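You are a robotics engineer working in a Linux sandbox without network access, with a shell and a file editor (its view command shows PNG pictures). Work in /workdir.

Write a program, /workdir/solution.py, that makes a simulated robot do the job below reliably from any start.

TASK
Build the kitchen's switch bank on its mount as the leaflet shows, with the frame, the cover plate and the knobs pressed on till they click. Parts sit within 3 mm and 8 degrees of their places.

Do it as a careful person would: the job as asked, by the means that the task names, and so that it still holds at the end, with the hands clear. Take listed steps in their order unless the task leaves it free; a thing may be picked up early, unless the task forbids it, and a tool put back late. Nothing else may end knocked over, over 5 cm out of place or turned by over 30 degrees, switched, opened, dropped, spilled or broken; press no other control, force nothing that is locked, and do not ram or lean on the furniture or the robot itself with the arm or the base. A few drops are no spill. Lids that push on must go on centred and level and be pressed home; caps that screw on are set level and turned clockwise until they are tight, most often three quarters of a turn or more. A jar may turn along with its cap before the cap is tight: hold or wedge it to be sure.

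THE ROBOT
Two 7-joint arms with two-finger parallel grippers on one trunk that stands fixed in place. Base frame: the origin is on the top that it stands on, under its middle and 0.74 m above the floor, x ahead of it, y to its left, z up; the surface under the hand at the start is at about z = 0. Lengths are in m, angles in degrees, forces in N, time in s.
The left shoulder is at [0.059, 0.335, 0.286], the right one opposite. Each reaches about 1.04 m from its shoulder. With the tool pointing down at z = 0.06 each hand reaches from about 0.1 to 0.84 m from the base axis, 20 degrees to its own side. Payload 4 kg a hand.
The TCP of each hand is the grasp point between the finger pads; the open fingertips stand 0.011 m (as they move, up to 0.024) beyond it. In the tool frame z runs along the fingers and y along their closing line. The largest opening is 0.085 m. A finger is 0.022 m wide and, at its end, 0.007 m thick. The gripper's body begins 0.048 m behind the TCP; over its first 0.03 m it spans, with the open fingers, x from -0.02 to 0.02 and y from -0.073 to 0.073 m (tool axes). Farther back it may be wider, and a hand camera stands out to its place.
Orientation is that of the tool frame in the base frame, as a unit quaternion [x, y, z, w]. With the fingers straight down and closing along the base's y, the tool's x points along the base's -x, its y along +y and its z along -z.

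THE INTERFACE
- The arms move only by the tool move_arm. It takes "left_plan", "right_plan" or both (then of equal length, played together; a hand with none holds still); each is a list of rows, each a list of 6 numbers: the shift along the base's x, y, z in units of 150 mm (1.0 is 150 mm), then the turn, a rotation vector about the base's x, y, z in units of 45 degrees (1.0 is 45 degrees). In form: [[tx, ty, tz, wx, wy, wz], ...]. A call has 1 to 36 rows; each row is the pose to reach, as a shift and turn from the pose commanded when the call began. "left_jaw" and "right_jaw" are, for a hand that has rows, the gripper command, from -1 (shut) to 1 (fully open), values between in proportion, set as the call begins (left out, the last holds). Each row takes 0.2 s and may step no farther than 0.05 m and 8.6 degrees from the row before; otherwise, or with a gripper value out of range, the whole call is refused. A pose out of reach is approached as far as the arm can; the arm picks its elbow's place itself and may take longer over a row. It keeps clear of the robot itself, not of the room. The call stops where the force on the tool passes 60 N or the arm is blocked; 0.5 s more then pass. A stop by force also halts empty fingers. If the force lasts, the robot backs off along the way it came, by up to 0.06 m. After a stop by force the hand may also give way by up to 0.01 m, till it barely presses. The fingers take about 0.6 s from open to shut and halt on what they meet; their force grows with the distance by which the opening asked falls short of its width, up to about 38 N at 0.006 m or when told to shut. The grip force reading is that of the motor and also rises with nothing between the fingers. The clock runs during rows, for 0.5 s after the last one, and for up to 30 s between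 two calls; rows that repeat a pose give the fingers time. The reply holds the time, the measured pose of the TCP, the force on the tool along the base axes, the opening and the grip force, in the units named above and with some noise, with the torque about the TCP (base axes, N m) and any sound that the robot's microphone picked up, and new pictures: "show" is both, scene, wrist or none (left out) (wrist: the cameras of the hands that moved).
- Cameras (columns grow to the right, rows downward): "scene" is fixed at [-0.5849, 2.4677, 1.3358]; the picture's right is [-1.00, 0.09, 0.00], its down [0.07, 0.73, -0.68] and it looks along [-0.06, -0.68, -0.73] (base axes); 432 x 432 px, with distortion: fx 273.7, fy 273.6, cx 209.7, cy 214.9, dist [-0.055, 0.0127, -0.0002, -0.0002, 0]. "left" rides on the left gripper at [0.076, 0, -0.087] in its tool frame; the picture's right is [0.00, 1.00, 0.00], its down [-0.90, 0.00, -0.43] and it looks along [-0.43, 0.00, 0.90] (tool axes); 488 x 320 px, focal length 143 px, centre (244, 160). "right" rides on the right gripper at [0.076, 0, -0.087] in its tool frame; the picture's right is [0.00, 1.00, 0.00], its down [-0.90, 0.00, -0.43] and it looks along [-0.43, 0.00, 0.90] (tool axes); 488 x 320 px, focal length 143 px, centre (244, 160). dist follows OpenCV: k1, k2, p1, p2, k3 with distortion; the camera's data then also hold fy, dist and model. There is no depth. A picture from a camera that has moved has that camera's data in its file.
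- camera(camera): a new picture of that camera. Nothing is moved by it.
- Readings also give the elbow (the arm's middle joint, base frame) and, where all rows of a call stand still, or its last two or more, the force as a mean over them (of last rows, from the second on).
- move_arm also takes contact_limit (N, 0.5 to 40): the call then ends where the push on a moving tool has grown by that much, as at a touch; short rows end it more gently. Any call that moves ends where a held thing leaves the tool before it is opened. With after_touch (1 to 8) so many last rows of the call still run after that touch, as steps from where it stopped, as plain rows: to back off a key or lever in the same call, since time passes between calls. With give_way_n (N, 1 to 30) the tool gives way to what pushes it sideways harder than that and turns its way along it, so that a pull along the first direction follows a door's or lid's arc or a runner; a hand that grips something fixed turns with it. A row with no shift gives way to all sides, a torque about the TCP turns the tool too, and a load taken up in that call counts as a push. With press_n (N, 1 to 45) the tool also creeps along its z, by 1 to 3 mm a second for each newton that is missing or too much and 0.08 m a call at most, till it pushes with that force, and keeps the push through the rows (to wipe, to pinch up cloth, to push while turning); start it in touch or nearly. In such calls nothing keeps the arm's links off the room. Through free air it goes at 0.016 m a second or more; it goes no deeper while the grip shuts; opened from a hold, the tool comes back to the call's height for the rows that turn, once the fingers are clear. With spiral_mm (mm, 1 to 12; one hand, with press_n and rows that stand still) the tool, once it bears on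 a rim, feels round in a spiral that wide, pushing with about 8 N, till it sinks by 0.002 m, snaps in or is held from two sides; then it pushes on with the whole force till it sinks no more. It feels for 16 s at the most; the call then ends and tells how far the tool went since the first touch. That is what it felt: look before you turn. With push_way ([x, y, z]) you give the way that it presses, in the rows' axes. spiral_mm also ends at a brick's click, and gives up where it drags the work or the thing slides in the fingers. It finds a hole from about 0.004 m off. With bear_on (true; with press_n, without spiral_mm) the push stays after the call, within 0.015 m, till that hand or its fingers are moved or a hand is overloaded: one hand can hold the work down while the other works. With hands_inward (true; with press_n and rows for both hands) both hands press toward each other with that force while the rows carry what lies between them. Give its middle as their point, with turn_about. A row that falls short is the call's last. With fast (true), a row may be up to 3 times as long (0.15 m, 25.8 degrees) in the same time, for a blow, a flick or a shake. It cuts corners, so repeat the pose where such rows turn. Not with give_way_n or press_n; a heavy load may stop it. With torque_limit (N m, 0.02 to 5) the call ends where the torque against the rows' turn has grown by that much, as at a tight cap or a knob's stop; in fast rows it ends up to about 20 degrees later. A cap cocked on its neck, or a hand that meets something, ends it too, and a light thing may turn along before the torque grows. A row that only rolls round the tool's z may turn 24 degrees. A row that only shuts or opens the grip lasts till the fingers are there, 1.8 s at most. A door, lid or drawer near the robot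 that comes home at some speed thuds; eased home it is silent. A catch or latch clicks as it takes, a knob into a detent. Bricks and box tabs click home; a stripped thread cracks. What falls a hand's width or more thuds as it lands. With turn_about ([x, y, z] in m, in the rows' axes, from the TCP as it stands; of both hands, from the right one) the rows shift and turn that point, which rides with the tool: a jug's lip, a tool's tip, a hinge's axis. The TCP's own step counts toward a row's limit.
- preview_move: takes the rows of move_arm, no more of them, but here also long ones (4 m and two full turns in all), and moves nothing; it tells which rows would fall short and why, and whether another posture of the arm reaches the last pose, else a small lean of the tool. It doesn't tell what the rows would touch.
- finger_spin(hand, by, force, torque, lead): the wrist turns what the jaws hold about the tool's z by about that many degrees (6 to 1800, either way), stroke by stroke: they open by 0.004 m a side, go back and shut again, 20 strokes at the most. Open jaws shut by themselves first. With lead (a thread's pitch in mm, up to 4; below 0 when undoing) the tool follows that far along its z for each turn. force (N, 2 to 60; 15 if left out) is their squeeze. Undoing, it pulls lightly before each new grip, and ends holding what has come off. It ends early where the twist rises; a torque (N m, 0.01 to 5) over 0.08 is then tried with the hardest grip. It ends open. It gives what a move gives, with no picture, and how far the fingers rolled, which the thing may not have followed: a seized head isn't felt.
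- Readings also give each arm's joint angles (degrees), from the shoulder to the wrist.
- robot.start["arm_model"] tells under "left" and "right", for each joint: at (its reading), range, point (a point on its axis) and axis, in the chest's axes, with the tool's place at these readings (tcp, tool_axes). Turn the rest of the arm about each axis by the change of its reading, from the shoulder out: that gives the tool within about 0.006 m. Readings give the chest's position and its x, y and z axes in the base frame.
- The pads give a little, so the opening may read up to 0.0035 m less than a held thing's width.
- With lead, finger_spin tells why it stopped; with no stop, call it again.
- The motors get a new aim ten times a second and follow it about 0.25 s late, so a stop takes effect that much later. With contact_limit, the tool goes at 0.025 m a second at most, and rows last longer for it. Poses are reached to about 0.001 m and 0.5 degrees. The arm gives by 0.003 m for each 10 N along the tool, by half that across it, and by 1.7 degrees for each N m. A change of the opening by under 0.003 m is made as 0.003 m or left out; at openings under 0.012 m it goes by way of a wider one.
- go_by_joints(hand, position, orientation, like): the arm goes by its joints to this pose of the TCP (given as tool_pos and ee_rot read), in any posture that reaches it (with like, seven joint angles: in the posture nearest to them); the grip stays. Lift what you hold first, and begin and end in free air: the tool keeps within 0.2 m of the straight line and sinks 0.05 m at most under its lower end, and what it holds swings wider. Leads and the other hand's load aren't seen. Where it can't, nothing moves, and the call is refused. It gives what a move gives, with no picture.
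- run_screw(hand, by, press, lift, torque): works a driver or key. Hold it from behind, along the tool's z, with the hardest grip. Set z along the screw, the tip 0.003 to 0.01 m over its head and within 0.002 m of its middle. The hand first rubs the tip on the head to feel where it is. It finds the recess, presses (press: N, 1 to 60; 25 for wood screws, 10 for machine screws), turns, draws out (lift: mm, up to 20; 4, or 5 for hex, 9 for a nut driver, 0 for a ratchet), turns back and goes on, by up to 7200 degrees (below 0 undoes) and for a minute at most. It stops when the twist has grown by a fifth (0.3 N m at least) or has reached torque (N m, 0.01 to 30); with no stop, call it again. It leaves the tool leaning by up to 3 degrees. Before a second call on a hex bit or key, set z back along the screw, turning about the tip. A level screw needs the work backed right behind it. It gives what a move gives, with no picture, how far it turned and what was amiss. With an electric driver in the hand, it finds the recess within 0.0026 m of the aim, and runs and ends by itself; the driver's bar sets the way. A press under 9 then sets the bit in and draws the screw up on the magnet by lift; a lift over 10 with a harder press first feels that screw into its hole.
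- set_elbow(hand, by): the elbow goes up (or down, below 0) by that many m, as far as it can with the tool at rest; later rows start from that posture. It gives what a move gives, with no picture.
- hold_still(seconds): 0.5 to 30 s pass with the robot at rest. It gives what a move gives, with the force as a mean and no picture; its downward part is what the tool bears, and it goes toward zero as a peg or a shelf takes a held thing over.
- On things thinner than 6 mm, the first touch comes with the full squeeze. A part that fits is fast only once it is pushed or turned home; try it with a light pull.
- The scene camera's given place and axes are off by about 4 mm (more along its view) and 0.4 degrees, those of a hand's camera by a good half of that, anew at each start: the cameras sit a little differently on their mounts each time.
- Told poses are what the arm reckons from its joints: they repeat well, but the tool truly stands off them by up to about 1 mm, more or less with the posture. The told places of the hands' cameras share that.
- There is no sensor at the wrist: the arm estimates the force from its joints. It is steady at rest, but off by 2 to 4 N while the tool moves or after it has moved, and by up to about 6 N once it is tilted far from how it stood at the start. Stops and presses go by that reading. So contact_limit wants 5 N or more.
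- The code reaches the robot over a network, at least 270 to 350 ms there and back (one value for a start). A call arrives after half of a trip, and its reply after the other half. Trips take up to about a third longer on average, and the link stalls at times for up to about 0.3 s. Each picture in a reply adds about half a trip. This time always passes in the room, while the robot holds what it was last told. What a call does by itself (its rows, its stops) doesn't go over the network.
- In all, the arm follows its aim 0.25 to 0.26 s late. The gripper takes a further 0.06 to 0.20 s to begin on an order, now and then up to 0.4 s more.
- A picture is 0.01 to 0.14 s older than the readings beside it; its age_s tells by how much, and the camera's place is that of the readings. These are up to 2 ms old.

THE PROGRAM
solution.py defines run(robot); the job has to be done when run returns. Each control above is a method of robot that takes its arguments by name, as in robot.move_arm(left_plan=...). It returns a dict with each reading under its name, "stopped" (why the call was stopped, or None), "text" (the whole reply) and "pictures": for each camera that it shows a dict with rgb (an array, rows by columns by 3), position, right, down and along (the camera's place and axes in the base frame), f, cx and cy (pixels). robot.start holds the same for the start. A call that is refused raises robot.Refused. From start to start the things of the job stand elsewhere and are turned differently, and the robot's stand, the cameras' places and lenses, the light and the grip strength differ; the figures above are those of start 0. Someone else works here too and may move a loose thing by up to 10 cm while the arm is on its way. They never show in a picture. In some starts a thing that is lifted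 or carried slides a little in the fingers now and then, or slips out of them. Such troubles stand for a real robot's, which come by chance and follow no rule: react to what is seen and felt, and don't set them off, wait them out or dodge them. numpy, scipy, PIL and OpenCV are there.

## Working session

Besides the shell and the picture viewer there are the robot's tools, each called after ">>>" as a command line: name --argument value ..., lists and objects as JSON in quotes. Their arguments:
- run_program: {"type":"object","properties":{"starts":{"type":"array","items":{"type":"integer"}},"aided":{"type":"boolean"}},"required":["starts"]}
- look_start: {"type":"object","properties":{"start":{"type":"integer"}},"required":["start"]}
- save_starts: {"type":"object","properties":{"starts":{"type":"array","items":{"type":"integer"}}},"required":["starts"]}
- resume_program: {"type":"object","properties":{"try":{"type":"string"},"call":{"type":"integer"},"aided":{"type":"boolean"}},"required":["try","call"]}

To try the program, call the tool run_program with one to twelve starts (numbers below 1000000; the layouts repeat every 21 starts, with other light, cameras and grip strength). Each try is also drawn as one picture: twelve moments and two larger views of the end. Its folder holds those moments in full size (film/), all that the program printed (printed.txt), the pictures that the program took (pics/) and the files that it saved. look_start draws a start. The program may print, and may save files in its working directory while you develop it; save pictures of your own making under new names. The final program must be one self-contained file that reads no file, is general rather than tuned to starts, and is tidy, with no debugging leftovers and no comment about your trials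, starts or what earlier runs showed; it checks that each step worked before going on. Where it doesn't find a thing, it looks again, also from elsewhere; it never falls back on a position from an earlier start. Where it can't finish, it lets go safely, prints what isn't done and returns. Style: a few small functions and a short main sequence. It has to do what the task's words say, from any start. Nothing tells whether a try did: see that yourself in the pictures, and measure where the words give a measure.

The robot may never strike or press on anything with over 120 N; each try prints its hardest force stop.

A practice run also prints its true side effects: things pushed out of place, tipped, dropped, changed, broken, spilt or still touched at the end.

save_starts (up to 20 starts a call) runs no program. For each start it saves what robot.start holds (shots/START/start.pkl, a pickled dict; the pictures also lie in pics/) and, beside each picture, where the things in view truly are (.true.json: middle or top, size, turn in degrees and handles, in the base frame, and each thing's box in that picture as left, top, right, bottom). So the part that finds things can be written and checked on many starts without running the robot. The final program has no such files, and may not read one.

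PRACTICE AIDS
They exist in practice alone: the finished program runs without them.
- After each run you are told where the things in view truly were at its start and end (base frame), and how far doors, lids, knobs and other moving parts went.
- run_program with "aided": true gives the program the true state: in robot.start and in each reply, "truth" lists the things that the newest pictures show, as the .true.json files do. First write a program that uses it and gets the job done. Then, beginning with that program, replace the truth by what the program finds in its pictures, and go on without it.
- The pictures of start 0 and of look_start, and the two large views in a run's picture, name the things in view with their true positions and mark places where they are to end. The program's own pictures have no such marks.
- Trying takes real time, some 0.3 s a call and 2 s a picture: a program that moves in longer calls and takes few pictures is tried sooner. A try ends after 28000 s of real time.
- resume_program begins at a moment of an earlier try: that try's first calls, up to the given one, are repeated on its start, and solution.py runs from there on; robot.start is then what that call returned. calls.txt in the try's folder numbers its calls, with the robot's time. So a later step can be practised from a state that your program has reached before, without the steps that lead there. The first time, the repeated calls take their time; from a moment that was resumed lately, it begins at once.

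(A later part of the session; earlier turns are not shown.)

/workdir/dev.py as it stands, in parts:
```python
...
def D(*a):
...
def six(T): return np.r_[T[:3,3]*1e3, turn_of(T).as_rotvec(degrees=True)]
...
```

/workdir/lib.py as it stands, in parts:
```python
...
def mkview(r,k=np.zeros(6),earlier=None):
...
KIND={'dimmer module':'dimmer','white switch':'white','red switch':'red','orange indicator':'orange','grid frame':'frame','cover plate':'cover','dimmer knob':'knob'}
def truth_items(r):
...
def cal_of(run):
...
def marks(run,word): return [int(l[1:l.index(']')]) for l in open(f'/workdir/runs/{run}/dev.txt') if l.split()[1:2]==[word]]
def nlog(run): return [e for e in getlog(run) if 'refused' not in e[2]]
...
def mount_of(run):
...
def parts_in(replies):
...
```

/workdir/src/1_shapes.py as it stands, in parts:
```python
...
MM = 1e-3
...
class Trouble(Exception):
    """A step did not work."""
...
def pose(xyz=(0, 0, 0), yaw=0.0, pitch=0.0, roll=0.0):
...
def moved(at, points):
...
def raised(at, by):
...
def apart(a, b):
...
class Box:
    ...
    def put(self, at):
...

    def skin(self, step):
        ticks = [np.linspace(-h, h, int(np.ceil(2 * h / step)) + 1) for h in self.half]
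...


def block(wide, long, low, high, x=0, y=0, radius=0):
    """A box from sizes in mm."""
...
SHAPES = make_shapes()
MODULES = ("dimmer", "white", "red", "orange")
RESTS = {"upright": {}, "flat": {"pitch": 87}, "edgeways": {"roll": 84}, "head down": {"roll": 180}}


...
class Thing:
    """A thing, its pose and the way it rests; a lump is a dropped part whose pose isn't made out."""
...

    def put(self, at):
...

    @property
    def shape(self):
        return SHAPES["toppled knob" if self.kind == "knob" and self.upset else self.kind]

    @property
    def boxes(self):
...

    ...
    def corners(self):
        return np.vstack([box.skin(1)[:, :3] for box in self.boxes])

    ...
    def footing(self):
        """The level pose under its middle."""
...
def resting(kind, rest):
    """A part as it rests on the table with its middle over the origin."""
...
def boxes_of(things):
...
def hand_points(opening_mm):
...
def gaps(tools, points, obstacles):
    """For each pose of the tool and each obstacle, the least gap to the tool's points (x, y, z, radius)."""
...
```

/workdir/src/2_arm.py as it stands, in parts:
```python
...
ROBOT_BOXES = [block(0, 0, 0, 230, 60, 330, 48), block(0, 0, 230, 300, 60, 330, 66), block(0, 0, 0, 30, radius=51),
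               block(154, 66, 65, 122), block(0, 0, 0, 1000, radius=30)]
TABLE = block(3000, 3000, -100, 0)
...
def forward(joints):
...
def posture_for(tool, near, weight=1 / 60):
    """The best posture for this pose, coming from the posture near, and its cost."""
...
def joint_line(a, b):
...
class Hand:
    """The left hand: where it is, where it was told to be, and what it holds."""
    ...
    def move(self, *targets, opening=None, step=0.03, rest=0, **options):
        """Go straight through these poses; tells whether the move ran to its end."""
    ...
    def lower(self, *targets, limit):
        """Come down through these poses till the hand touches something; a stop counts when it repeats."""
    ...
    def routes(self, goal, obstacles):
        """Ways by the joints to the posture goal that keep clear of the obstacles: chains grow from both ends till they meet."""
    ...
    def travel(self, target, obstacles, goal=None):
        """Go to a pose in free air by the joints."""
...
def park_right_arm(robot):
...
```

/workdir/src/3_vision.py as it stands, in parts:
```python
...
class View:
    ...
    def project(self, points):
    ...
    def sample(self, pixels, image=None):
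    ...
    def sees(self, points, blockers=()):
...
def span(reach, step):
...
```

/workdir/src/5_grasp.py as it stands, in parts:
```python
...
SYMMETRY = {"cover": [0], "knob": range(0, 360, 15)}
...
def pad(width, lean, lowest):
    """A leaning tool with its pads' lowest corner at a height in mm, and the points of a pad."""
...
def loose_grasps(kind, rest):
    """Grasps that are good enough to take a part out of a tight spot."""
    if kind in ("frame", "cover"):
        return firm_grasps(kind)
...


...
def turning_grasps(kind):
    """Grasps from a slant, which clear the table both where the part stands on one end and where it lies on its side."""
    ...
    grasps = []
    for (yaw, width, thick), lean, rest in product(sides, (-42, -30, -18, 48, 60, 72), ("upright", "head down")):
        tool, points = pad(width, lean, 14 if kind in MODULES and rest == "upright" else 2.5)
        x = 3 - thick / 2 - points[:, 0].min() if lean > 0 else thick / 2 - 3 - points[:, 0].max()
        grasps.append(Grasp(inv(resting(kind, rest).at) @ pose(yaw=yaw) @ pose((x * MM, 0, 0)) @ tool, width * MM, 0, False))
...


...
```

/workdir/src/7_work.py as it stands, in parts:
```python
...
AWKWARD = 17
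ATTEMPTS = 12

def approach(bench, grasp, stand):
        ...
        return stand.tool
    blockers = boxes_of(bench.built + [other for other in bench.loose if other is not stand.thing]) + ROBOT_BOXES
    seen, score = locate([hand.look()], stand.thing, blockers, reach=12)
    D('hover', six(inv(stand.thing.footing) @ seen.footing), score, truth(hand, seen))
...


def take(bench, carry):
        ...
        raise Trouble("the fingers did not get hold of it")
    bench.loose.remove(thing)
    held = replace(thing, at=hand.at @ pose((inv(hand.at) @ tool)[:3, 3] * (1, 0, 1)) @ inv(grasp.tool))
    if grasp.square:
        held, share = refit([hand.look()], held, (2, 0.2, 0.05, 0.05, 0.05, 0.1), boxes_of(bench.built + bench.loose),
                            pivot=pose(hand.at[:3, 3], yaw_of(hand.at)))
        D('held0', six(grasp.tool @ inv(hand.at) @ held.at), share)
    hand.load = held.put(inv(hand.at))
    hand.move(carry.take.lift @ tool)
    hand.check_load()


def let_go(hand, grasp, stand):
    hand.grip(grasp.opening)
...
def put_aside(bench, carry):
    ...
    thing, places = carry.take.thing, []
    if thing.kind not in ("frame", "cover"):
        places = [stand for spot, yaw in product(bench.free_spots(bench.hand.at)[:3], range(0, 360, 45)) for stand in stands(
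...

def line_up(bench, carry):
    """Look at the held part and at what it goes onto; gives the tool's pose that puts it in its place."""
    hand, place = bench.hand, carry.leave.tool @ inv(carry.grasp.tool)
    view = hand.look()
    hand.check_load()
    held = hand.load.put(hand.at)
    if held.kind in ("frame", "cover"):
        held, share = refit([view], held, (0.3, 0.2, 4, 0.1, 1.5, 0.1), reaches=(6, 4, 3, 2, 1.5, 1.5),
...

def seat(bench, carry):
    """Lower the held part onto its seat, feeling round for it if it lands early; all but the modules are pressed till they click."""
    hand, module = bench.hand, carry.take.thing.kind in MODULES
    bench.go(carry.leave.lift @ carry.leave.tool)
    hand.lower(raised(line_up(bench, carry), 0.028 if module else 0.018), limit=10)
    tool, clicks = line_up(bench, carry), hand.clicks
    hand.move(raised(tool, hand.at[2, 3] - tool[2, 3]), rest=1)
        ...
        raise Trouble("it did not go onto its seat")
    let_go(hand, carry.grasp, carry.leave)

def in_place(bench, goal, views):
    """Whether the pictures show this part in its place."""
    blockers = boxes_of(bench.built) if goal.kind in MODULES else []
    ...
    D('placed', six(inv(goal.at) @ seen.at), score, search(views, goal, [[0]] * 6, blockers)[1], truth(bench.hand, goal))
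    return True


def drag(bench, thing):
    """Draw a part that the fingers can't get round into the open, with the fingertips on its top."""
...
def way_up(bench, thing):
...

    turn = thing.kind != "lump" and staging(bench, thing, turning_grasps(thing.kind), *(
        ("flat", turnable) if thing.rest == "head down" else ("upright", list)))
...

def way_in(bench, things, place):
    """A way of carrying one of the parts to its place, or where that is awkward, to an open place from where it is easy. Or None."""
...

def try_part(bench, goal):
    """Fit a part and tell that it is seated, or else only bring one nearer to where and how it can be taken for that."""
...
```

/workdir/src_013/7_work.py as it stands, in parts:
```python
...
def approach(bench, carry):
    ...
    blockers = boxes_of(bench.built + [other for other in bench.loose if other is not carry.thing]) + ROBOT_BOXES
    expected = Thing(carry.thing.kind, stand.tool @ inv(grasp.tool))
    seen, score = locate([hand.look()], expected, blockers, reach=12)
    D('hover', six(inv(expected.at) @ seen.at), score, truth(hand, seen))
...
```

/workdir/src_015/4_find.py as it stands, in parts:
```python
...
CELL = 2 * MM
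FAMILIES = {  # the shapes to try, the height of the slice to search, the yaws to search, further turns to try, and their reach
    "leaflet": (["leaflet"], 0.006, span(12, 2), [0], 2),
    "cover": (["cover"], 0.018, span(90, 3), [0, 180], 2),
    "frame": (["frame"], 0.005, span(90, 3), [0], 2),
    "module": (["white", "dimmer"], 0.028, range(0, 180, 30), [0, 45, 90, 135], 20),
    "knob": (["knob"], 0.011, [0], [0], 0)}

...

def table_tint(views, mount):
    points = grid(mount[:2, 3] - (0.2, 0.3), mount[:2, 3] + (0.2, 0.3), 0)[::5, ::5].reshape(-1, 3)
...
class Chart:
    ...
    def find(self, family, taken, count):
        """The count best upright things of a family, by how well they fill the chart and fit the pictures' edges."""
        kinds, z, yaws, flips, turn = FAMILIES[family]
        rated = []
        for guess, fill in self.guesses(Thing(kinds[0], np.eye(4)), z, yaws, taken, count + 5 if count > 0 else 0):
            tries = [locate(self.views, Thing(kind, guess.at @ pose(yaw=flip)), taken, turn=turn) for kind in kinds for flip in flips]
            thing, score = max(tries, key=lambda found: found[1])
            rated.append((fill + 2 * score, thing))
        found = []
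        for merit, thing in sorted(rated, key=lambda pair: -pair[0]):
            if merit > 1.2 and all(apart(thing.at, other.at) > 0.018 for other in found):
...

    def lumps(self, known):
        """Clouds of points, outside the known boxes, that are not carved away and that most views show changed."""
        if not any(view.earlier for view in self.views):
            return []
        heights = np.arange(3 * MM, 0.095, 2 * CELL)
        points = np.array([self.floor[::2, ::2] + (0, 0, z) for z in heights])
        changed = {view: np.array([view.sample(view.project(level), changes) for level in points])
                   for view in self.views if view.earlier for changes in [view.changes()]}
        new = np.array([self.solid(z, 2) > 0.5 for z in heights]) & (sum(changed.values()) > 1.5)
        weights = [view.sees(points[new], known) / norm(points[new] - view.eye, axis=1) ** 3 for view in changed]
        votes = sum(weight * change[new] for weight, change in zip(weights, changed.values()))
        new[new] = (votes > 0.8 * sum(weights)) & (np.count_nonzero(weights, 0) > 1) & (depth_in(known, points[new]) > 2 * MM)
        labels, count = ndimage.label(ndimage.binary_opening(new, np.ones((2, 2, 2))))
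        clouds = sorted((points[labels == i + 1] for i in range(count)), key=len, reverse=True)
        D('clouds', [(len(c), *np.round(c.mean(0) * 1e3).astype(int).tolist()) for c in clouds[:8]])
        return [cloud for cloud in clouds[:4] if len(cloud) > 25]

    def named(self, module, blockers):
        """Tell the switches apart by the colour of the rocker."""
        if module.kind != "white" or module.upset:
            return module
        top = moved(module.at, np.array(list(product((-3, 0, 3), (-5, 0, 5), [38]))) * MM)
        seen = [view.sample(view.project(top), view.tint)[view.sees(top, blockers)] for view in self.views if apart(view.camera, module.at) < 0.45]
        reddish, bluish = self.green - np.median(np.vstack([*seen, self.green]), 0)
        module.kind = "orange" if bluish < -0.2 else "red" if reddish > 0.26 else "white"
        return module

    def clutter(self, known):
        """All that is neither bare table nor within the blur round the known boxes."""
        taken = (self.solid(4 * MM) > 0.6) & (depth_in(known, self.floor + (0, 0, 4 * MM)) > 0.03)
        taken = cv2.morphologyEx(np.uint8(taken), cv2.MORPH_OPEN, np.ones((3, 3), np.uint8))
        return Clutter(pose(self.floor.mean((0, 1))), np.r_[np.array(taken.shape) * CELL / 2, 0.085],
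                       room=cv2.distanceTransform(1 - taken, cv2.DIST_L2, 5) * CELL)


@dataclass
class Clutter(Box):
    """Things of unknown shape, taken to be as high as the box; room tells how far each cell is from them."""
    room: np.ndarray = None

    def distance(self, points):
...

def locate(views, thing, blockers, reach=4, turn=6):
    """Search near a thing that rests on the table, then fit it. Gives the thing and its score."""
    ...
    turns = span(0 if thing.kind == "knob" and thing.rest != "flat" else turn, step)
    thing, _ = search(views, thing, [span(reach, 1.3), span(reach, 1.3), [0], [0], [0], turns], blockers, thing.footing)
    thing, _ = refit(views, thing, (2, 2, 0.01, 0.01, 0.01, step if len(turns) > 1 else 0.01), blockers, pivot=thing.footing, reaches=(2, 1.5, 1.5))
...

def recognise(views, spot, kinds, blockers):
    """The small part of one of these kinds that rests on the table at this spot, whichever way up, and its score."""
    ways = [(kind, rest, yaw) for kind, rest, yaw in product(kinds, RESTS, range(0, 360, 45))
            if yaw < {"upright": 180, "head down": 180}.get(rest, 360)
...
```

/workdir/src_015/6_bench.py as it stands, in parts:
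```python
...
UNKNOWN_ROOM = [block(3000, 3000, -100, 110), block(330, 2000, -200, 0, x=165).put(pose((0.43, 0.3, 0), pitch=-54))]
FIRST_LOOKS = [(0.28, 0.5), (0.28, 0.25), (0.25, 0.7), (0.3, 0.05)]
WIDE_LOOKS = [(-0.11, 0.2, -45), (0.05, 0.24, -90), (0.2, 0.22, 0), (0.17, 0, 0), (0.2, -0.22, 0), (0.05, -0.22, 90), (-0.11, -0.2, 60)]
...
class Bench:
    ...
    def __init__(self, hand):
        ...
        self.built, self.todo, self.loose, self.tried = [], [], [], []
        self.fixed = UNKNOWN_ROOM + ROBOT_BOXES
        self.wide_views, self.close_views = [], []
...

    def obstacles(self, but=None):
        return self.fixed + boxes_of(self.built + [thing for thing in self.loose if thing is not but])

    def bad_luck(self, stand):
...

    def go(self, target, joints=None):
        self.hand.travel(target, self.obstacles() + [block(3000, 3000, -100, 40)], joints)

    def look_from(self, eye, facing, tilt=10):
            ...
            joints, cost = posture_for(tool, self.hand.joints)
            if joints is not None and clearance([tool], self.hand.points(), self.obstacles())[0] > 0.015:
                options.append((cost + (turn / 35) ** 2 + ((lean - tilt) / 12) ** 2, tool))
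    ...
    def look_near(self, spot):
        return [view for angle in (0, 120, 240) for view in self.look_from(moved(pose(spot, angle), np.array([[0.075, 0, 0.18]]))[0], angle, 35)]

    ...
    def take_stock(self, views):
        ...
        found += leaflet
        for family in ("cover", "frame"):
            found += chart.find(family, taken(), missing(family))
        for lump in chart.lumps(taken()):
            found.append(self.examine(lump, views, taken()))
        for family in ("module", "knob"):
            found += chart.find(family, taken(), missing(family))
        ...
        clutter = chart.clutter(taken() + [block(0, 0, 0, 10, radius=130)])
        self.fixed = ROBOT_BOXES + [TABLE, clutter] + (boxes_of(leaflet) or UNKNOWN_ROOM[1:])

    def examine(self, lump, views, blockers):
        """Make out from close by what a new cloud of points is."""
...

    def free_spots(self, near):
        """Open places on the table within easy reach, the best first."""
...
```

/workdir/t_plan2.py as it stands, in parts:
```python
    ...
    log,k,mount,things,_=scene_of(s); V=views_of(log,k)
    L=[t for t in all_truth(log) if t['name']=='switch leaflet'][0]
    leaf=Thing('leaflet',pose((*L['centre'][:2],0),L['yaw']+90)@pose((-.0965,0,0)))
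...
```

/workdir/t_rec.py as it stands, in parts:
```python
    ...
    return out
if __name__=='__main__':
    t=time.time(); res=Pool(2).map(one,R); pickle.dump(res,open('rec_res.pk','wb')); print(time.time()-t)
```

```bash
cd /workdir && cat > ed.py <<'E'
def edit(p,*pairs):
    s=open(p).read()
    for a,b in pairs:
        assert s.count(a)==1,(p,a[:60],s.count(a))
        s=s.replace(a,b)
    open(p,'w').write(s)
def cut(p,start,end,new):
    """replace from the text start up to (not including) the text end"""
    s=open(p).read(); assert s.count(start)==1,(p,start,s.count(start))
    i=s.index(start); j=len(s) if end is None else s.index(end,i)
    open(p,'w').write(s[:i]+new+s[j:])
E
python - <<'E'
from ed import *
cut('src/4_find.py','    def lumps(self, known):','    def named(','''    def lumps(self, known):
        """Clouds of points that rest on the table or on the known boxes, are not carved away, and have changed in most views."""
        views = [view for view in self.views if view.changed is not None]
        if not views:
            return []
        heights = np.arange(3 * MM, 0.095, 2 * CELL)
        points = np.array([self.floor[::2, ::2] + (0, 0, z) for z in heights])
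        changed = np.array([[view.sample(view.project(level), view.changed) for level in points] for view in views])
        new = np.array([self.solid(z, 2) > 0.5 for z in heights]) & (changed.sum(0) > 1.5)
        weights = np.array([view.sees(points[new], known) / norm(points[new] - view.eye, axis=1) ** 3 for view in views])
        new[new] = (((weights * changed[:, new]).sum(0) > 0.8 * weights.sum(0)) & (np.count_nonzero(weights, 0) > 1)
                    & (depth_in(known, points[new]) > 2 * MM))
        labels, count = ndimage.label(ndimage.binary_opening(new, np.ones((2, 2, 2))))
        clouds = sorted((points[labels == i + 1] for i in range(count)), key=len, reverse=True)
        D('clouds', [(len(c), *np.round(c.mean(0) * 1e3).astype(int).tolist()) for c in clouds[:8]])
        return [cloud for cloud in clouds if len(cloud) > 25 and depth_in(known + [TABLE], cloud).min() < 0.01][:4]

    def silhouette(self, thing):
        """How well the thing covers what is not bare table, with bare table round it."""
        total, weights = 0, 1e-6
        for view, bare in zip(self.views, self.bare):
            inside, weight = np.zeros(bare.shape, np.uint8), apart(view.camera, thing.at) ** -2
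            for box in thing.boxes:
                cv2.fillConvexPoly(inside, cv2.convexHull(np.int32(view.project(box.corners) * 8)), 1, shift=3)
            if inside.sum() > 20 and view.sees(thing.corners).mean() > 0.7:
                round_it = cv2.dilate(inside, np.ones((7, 7), np.uint8)) > inside
                total, weights = total + weight * (bare[round_it].mean() / 2 - bare[inside > 0].mean()), weights + weight
        return total / weights

    def recognise(self, spot, kinds, blockers):
        """The small part of one of these kinds that rests on the table at this spot, whichever way up, or None."""
        ways = [(kind, rest, yaw) for kind, rest, yaw in product(kinds, RESTS, range(0, 360, 45))
                if (kind in MODULES and (yaw < 180 or rest != "upright")) or (rest, yaw) == ("upright", 0) or (rest == "flat" and yaw < 180)]
        tries = [locate(self.views, resting(kind, rest).put(pose((*spot[:2], 0), yaw)), blockers, (6, 6), 20) for kind, rest, yaw in ways]
        merits = [score + self.silhouette(thing) for thing, score in tries]
        thing = tries[np.argmax(merits)][0]
        D('ways', ' '.join('%s/%s %.2f' % (*key, max(s for (t, _), s in zip(tries, merits) if (t.kind, t.rest) == key)) for key in dict.fromkeys(way[:2] for way in ways)))
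        if thing.kind == "knob":
            other = resting("knob", "flat" if thing.upset else "head down").put(thing.footing @ pose(yaw=180))
            D('plain', plainness(thing, self.views, blockers), plainness(other, self.views, blockers))
            thing = max(thing, other, key=lambda knob: plainness(knob, self.views, blockers))
        return thing if max(merits) > 0.35 else None

''')
cut('src/4_find.py','\n\ndef recognise(views',None,'')
edit('src/4_find.py',
('''def locate(views, thing, blockers, reach=4, turn=6):''','''def locate(views, thing, blockers, reach, turn):'''),
('''[span(reach, 1.3), span(reach, 1.3), [0]''','''[span(reach[0], 1.3), span(reach[1], 1.3), [0]'''),
('''FAMILIES = {  # the shapes to try, the height of the slice to search, the yaws to search, further turns to try, and their reach
    "leaflet": (["leaflet"], 0.006, span(12, 2), [0], 2),
    "cover": (["cover"], 0.018, span(90, 3), [0, 180], 2),
    "frame": (["frame"], 0.005, span(90, 3), [0], 2),
    "module": (["white", "dimmer"], 0.028, range(0, 180, 30), [0, 45, 90, 135], 20),
    "knob": (["knob"], 0.011, [0], [0], 0)}''','''FAMILIES = {  # shapes, height and yaws of the search in the chart; further turns, and reach in mm and degrees, in the pictures
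    "leaflet": (["leaflet"], 0.006, span(12, 2), [0], (4, 40), 2),
    "cover": (["cover"], 0.018, span(90, 3), [0, 180], (4, 4), 2),
    "frame": (["frame"], 0.005, span(90, 3), [0], (4, 4), 2),
    "module": (["white", "dimmer"], 0.028, range(0, 180, 30), [0, 45, 90, 135], (4, 4), 20),
    "knob": (["knob"], 0.011, [0], [0], (4, 4), 0)}'''),
('kinds, z, yaws, flips, turn = FAMILIES','kinds, z, yaws, flips, reach, turn = FAMILIES'),
('taken, turn=turn)','taken, reach, turn)'),
('''            rated.append((fill + 2 * score, thing))
''','''            rated.append((fill + 2 * score, thing))
            SC(family, thing, fill, score)
'''))
edit('src/1_shapes.py',('''    def skin(self, step):''','''    @property
    def corners(self):
        return moved(self.at, self.half * list(product((-1, 1), repeat=3)))

    def skin(self, step):'''),('box.skin(1)[:, :3] for box in self.boxes','box.corners for box in self.boxes'))
edit('src/7_work.py',('blockers, reach=12)','blockers, (12, 12), 6)'))
open('dev.py','a').write('def SC(*a): pass\n'); open('lib.py','a').write('SCS=[]\ndef SC(*a): SCS.append(a)\n')
E
cat > t_det.py <<'E'
from lib import *
import lib,sys,collections
from multiprocessing import Pool
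lib.D=lambda *a:None
def one(run):
    log=nlog(run); k=cal_of(run); mount=mount_of(run); n=marks(run,'cal')[0]
    rs=[e[2] for e in log[1:n+1] if 'left' in (e[2].get('pictures') or {})]
    views=[mkview(r,k) for r in rs]; T=parts_in([log[0][2]]+rs)
    T+=[t for r in rs for t in truth_items(r) if t['name']=='switch leaflet'][:1]
    chart=Chart(views,mount); found=[]; del SCS[:]
    for fam,c in (('leaflet',1),('cover',1),('frame',1),('module',8),('knob',4)):
        found+=chart.find(fam,boxes_of([Thing('mount',mount)]+found)+ROBOT_BOXES,c)
    out=[]
    for fam,th,fill,sc in SCS:
        c=[np.array(t['centre'][:2]) for t in T if (KIND.get(t['name'],'leaflet') in (MODULES if fam=='module' else (fam,)))]
        d=min([norm(x-th.footing[:2,3]) for x in c] or [-1])
        if fam=='leaflet': d=abs(c[0][1]-th.at[1,3])
        out.append((fam,d,fill,sc,th in found,run))
    return out
if __name__=='__main__':
    runs=[d.split('/')[1] for p in sys.argv[1:] for d in sorted(glob.glob(f'runs/{p}*'))]
    res=sum(Pool(2).map(one,runs),[]); pickle.dump(res,open('det.pk','wb'))
    for fam in FAMILIES:
        a=np.array([r[1:5] for r in res if r[0]==fam],float); tr=a[a[:,3]>0]; fa=a[a[:,0]>.02]
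        print(fam,len(tr),'err',np.sort(tr[:,0])[-4:]*1e3,'fill',np.sort(tr[:,1])[:3],'score',np.sort(tr[:,2])[:4],'merit',np.sort(tr[:,1]+2*tr[:,2])[:4])
        hi=fa[fa[:,1]+2*fa[:,2]>1.1]; print('   false >1.1:',len(hi),'score',np.sort(hi[:,2])[-5:],'merit',np.sort(hi[:,1]+2*hi[:,2])[-5:])
E
OMP_NUM_THREADS=1 timeout 570 python t_det.py 013 014 015
```

```text
leaflet 24 err [3.91 4.64 4.79 5.62] fill [0.35 0.36 0.36] score [0.52 0.61 0.61 0.62] merit [1.57 1.61 1.64 1.7 ]
   false >1.1: 3 score [0.46 0.46 0.51] merit [1.15 1.25 1.27]
cover 24 err [1.53 1.84 1.91 2.34] fill [0.64 0.66 0.66] score [0.65 0.66 0.66 0.66] merit [1.95 1.99 1.99 2.  ]
   false >1.1: 41 score [0.5  0.5  0.5  0.5  0.51] merit [1.51 1.51 1.51 1.52 1.53]
frame 24 err [1.45 1.59 1.75 1.77] fill [0.49 0.49 0.55] score [0.34 0.38 0.41 0.42] merit [1.42 1.43 1.45 1.47]
   false >1.1: 1 score [0.41] merit [1.13]
module 191 err [2.09 2.2  2.32 2.45] fill [0.62 0.65 0.68] score [0.22 0.26 0.26 0.27] merit [1.32 1.33 1.35 1.35]
   false >1.1: 0 score [] merit []
knob 96 err [2.6  2.69 2.83 3.18] fill [0.77 0.8  0.82] score [0.39 0.41 0.41 0.42] merit [1.63 1.75 1.75 1.76]
   false >1.1: 1 score [0.22] merit [1.16]
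```

```bash
cd /workdir && python - <<'E'
from ed import *
edit('src/6_bench.py',
('''    def go(self, target, joints=None):
        self.hand.travel(target, self.obstacles() + [block(3000, 3000, -100, 40)], joints)
''','''    def tries_at(self, thing):
        return sum(apart(thing.at, tool) < 0.06 for tool in self.tried)

    def go(self, target, joints=None):
        self.hand.travel(target, self.obstacles() + [STRAY_PARTS], joints)
'''),
('clearance([tool], self.hand.points(), self.obstacles())[0] > 0.015','gaps([tool], self.hand.points(), self.obstacles() + [STRAY_PARTS]).min() > 0.015'),
('FIRST_LOOKS =','STRAY_PARTS = block(3000, 3000, -100, 40)\nFIRST_LOOKS ='),
('[[0.075, 0, 0.18]]','[[0.08, 0, 0.195]]'))
cut('src/6_bench.py','        for lump in chart.lumps(taken()):','        for family in ("module", "knob"):','''        clouds = chart.lumps(taken())
        self.loose += [lump(cloud) for cloud in clouds]
        for cloud in clouds:
            found.append(self.examine(cloud, views, taken()))
''')
cut('src/6_bench.py','    def examine(','    def free_spots','''    def examine(self, cloud, views, blockers):
        """Make out from close by what a new cloud of points on the table is."""
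        middle, thing = cloud.mean(0), None
        D('lump', len(cloud), middle * 1e3, cloud.min(0) * 1e3, cloud.max(0) * 1e3)
        if cloud[:, 2].min() < 0.01:
            kinds = {"white" if goal.kind in ("red", "orange") else goal.kind for goal in self.todo} & {"white", "dimmer", "knob"}
            views = self.look_near(middle * (1, 1, 0)) + sorted(views, key=lambda view: norm(view.eye - middle))[:3]
            thing = Chart(views, self.mount).recognise(middle, sorted(kinds), blockers)
        return thing or lump(cloud)

''')
edit('src/4_find.py',('def table_tint(','''def lump(cloud):
    return Thing("lump", pose(np.maximum(cloud.mean(0) - (0, 0, 7 * MM), (-1, -1, 0))))


def table_tint('''))
edit('src/5_grasp.py',('''    for (yaw, width, thick), lean, rest in product(sides, (-42, -30, -18, 48, 60, 72), ("upright", "head down")):
        tool, points = pad(width, lean, 14 if kind in MODULES and rest == "upright" else 2.5)
''','''    for (yaw, width, thick), lean, rest in product(sides, (-42, -30, -18, 48, 60, 72), ("upright", "head down")):
        tool, points = pad(width, lean, 14 if kind in MODULES and rest == "upright" else 2.5)
'''))
E
cat > t_turn.py <<'E'
from lib import *
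# for each kind/rest: which turning grasps clear the table, and the lean/tilt there
for kind in ('dimmer','white','knob'):
    gs=turning_grasps(kind)
    for i,g in enumerate(gs):
        row=[]
        for rest in RESTS:
            if kind=='knob' and rest=='edgeways': continue
            ok=[]
            for turn in SYMMETRY.get(kind,(0,180)):
                tool=resting(kind,rest).at@pose(yaw=turn)@g.tool
                if tool[2,2]>-.2 or abs(tool[2,1])>.3: continue
                gap=gaps([tool],hand_points(round(g.opening/MM)),[TABLE]).min()
                if gap>.5e-3: ok.append('%.0f'%np.degrees(np.arcsin(tool[2,0])))
            if ok: row.append(rest+':'+ok[0])
        if len(row)>1: print(kind,int(g.width*1e3),'pos',(g.tool@[0,0,.02,1])[:3].round(3)*1e3,row)
E
python t_turn.py
```

```text
dimmer 32 pos [-2.  0. 24.] ['upright:-42', 'flat:45']
dimmer 32 pos [-2. -6. 24.] ['flat:50', 'head down:-42']
dimmer 32 pos [-2.  0. 23.] ['upright:-30', 'flat:57']
dimmer 32 pos [-2. -7. 25.] ['flat:62', 'head down:-30']
dimmer 32 pos [ 1.  0. 25.] ['upright:48', 'flat:-39']
dimmer 32 pos [ 1. -6. 24.] ['flat:-44', 'head down:48']
dimmer 32 pos [-0.  0. 25.] ['upright:60', 'flat:-27']
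dimmer 32 pos [-0. -5. 23.] ['flat:-32', 'head down:60']
dimmer 32 pos [-2.  0. 26.] ['upright:72', 'flat:-15']
dimmer 24 pos [ 0.  2. 24.] ['upright:-42', 'edgeways:42']
dimmer 24 pos [ 0. -7. 22.] ['edgeways:13', 'head down:-42']
dimmer 24 pos [ 0.  1. 23.] ['upright:-30', 'edgeways:54']
dimmer 24 pos [ 0. -8. 24.] ['edgeways:25', 'head down:-30']
dimmer 24 pos [ 0.  1. 21.] ['upright:-18', 'edgeways:66']
dimmer 24 pos [-0. -3. 25.] ['upright:48', 'edgeways:-36']
dimmer 24 pos [-0. -4. 26.] ['upright:60', 'edgeways:-24']
dimmer 24 pos [-0. -6. 26.] ['upright:72', 'edgeways:-12']
white 32 pos [-2.  0. 24.] ['upright:-42', 'flat:45']
white 32 pos [-2.  0. 25.] ['flat:51', 'head down:-42']
white 32 pos [-2.  0. 23.] ['upright:-30', 'flat:57']
white 32 pos [-2.  0. 26.] ['flat:63', 'head down:-30']
white 32 pos [ 1.  0. 25.] ['upright:48', 'flat:-39']
white 32 pos [ 1.  0. 24.] ['flat:-45', 'head down:48']
white 32 pos [-0.  0. 25.] ['upright:60', 'flat:-27']
white 32 pos [-0.  0. 24.] ['flat:-33', 'head down:60']
white 32 pos [-2.  0. 26.] ['upright:72', 'flat:-15']
white 24 pos [ 0.  2. 24.] ['upright:-42', 'edgeways:42']
white 24 pos [ 0. -2. 25.] ['edgeways:54', 'head down:-42']
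white 24 pos [ 0.  1. 23.] ['upright:-30', 'edgeways:54']
white 24 pos [ 0. -1. 26.] ['edgeways:66', 'head down:-30']
white 24 pos [ 0.  1. 21.] ['upright:-18', 'edgeways:66']
white 24 pos [-0. -3. 25.] ['upright:48', 'edgeways:-36']
white 24 pos [-0.  3. 24.] ['edgeways:-48', 'head down:48']
white 24 pos [-0. -4. 26.] ['upright:60', 'edgeways:-24']
white 24 pos [-0.  4. 23.] ['edgeways:-36', 'head down:60']
white 24 pos [-0. -6. 26.] ['upright:72', 'edgeways:-12']
knob 21 pos [-4.  0. 13.] ['upright:-42', 'flat:45']
knob 21 pos [-4. -0.  0.] ['flat:51', 'head down:-42']
knob 21 pos [-4.  0. 12.] ['upright:-30', 'flat:57']
knob 21 pos [-4. -0.  2.] ['flat:63', 'head down:-30']
knob 21 pos [ 3.  0. 14.] ['upright:48', 'flat:-39']
knob 21 pos [ 3.  0. -0.] ['flat:-45', 'head down:48']
knob 21 pos [ 2.  0. 14.] ['upright:60', 'flat:-27']
knob 21 pos [ 2.  0. -1.] ['flat:-33', 'head down:60']
```

```bash
cd /workdir && python - <<'E'
from ed import *
cut('src/7_work.py','    turn = thing.kind != "lump" and staging(','def way_in(','''    side = "flat" if thing.kind == "knob" else "edgeways"
    turn = thing.kind != "lump" and staging(bench, thing, turning_grasps(thing.kind), *(
        (side, turnable) if thing.rest == "head down" else ("upright", list)))
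    return turn or staging(bench, thing, loose_grasps(thing.kind, thing.rest), thing.rest, turnable)


''')
cut('src/7_work.py','def try_part(',None,'''def next_things(bench, goal):
    """The loose things to choose from: first a dropped part, which may be in the way, unless that has been tried often."""
    upset = sorted((thing for thing in bench.loose if thing.upset), key=lambda thing: bench.tries_at(thing) + 2 * (thing.kind == "lump"))
    ready = [thing for thing in bench.loose if thing.kind == goal.kind and not thing.upset]
    return ready if ready and (not upset or bench.tries_at(upset[0]) > 3) else upset[:1]


def try_part(bench, goal, things):
    """Fit a part and tell that it is seated, or else only bring one nearer to where and how it can be taken for that."""
    if not things:
        raise Trouble("it was not found")
    place, upset = goal.put(pose((0, 0, DROP * (goal.kind in MODULES)))), things[0].upset
    carry = way_up(bench, things[0]) if upset else way_in(bench, things, place)
    if (not carry or carry.cost > AWKWARD and goal.kind == "knob" and not upset) and drag(bench, things[0]):
        return False
    if not carry:
        bench.tried.append(things[0].at)
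        raise Trouble("it can't be reached")
    take(bench, carry)
    try:
        HOOK(bench, carry)
        (seat if carry.leave.thing is place else set_down)(bench, carry.grasp, carry.leave)
    except Trouble:
        bench.tried.append(carry.leave.tool)
        put_aside(bench, carry)
        raise
    return carry.leave.thing is place


def fit_part(bench, goal):
    """Get one part into its place, looking over the bench again after every mishap or move."""
    bench.tried = []
    for attempt in range(ATTEMPTS):
        seated, things = False, next_things(bench, goal)
        try:
            seated = try_part(bench, goal, things)
        except Trouble as why:
            print(f"{goal.kind}: {why}")
            D('TROUBLE', why)
        close = bench.look_again(bench.close_views)
        if seated and in_place(bench, goal, close):
            bench.close_views = close
            return
        wide = bench.look_again(bench.wide_views)
        others = bench.look_wide(pose(yaw=137 * attempt)[:2, 0] * 0.05) if not things or attempt % 4 == 3 else []
        D('STOCK')
        if bench.take_stock(close + wide + others):
            bench.close_views, bench.wide_views = close, wide
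    raise Trouble(f"the {goal.kind} could not be fitted")


def run(robot):
    bench = Bench(Hand(robot))
    park_right_arm(robot)
    try:
        bench.first_survey()
        while bench.todo:
            fit_part(bench, bench.todo[0])
            bench.built.append(bench.todo.pop(0))
        print("The switch bank is built.")
    except Trouble as why:
        print(f"Not finished: {why}. Still to be fitted: {', '.join(goal.kind for goal in bench.todo) or 'everything'}.")
    bench.look_again(bench.wide_views[:1])
''')
edit('src/7_work.py',
('ATTEMPTS = 12','ATTEMPTS = 20'),
('''def line_up(bench, carry):''','''def line_up(bench, grasp, stand):'''),
('carry.leave.tool @ inv(carry.grasp.tool)\n    view','stand.tool @ inv(grasp.tool)\n    view'),
('def seat(bench, carry):','def seat(bench, grasp, stand):'),
('''    hand, module = bench.hand, carry.take.thing.kind in MODULES
    bench.go(carry.leave.lift @ carry.leave.tool)
    hand.lower(raised(line_up(bench, carry),''','''    hand, module = bench.hand, stand.thing.kind in MODULES
    bench.go(stand.lift @ stand.tool)
    hand.lower(raised(line_up(bench, grasp, stand),'''),
('tool, clicks = line_up(bench, carry), hand.clicks','tool, clicks = line_up(bench, grasp, stand), hand.clicks'),
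('let_go(hand, carry.grasp, carry.leave)','let_go(hand, grasp, stand)'),
('''    return True


def drag''','''    return score > 0.25 and apart(seen.at, goal.at) < 7 * MM


def drag'''),
('''        D('held0', six(grasp.tool @ inv(hand.at) @ held.at), share)
''','''        D('held0', six(grasp.tool @ inv(hand.at) @ held.at), share)
        if share < 0.5 and thing.kind in LONG_PARTS:
            let_go(hand, grasp, carry.take)
            raise Trouble("it sits wrongly in the fingers")
'''),
('''    bench.loose.remove(thing)
    held =''','''    held ='''),
('''    hand.load = held.put(inv(hand.at))
''','''    bench.loose.remove(thing)
    hand.load = held.put(inv(hand.at))
'''),
('boxes_of(bench.built + bench.loose),\n','bench.blockers(thing),\n'),
('''    blockers = boxes_of(bench.built + [other for other in bench.loose if other is not stand.thing]) + ROBOT_BOXES
''',''),
('stand.thing, blockers, (12, 12), 6)','stand.thing, bench.blockers(stand.thing), (12, 12), 6)'),
('thing.kind not in ("frame", "cover")','thing.kind not in LONG_PARTS'),
('held.kind in ("frame", "cover"):','held.kind in LONG_PARTS:'),
)
edit('src/5_grasp.py',('if kind in ("frame", "cover"):','if kind in LONG_PARTS:'))
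edit('src/1_shapes.py',('MODULES = ("dimmer", "white", "red", "orange")\n','MODULES = ("dimmer", "white", "red", "orange")\nLONG_PARTS = ("cover", "frame")\n'))
edit('src/6_bench.py',('''    def obstacles(self, but=None):
        return self.fixed + boxes_of(self.built + [thing for thing in self.loose if thing is not but])
''','''    def blockers(self, but=None):
        return ROBOT_BOXES + boxes_of(self.built + [thing for thing in self.loose if thing is not but])

    def obstacles(self, but=None):
        return self.fixed + self.blockers(but)
'''),('self.fixed = UNKNOWN_ROOM + ROBOT_BOXES','self.fixed = UNKNOWN_ROOM'),('self.fixed = ROBOT_BOXES + [TABLE, clutter]','self.fixed = [TABLE, clutter]'),
('for family in ("cover", "frame"):','for family in LONG_PARTS:'),
('''(boxes_of(leaflet) or UNKNOWN_ROOM[1:])
''','''(boxes_of(leaflet) or UNKNOWN_ROOM[1:])
        return complete and not any(thing.upset for thing in self.loose)
'''))
E
cat > exp_long.py <<'E'

def HOOK(bench, carry):
    """practice only: drop the long part on purpose, take the pictures and stop"""
    hand = bench.hand; goal = bench.todo[0]
    if goal.kind != DROP_KIND or carry.leave.thing.at[2, 3] < 0.03: return
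    dice = np.random.default_rng(int(abs(bench.loose[0].at[1, 3]) * 1e5) + 5)
    a, b = hand.at, carry.leave.lift @ carry.leave.tool
    goalq = posture_for(b, hand.joints)[0]
    route = next(hand.routes(goalq, bench.obstacles() + [STRAY_PARTS]))
    line = np.vstack([joint_line(p, q) for p, q in zip([hand.joints] + route, route)])
    dist = norm(forward(line)[:, :2, 3] - b[:2, 3], axis=1)
    want = dice.choice([0.0, 0.02, 0.04, 0.055, 0.07, 0.09])
    q = line[np.abs(dist - want).argmin()]
    bench.go(forward(q)[0], q)
    hand.move(pose(np.r_[dice.normal(0, 0.008, 2), 0.005]) @ hand.at, step=0.01, opening=0.085)
    hand.load = None
    hand.move(raised(hand.at, 0.04))
    D('DROP', goal.kind, want, six(hand.at)[:3])
    bench.look_again(bench.close_views); bench.look_again(bench.wide_views)
    D('END')
    raise SystemExit
_run0 = _run
def _run(robot):
    with suppress(SystemExit): _run0(robot)
DROP_KIND = 'frame'
E
./mk.sh exp_long.py
```

```text
(no output)
```

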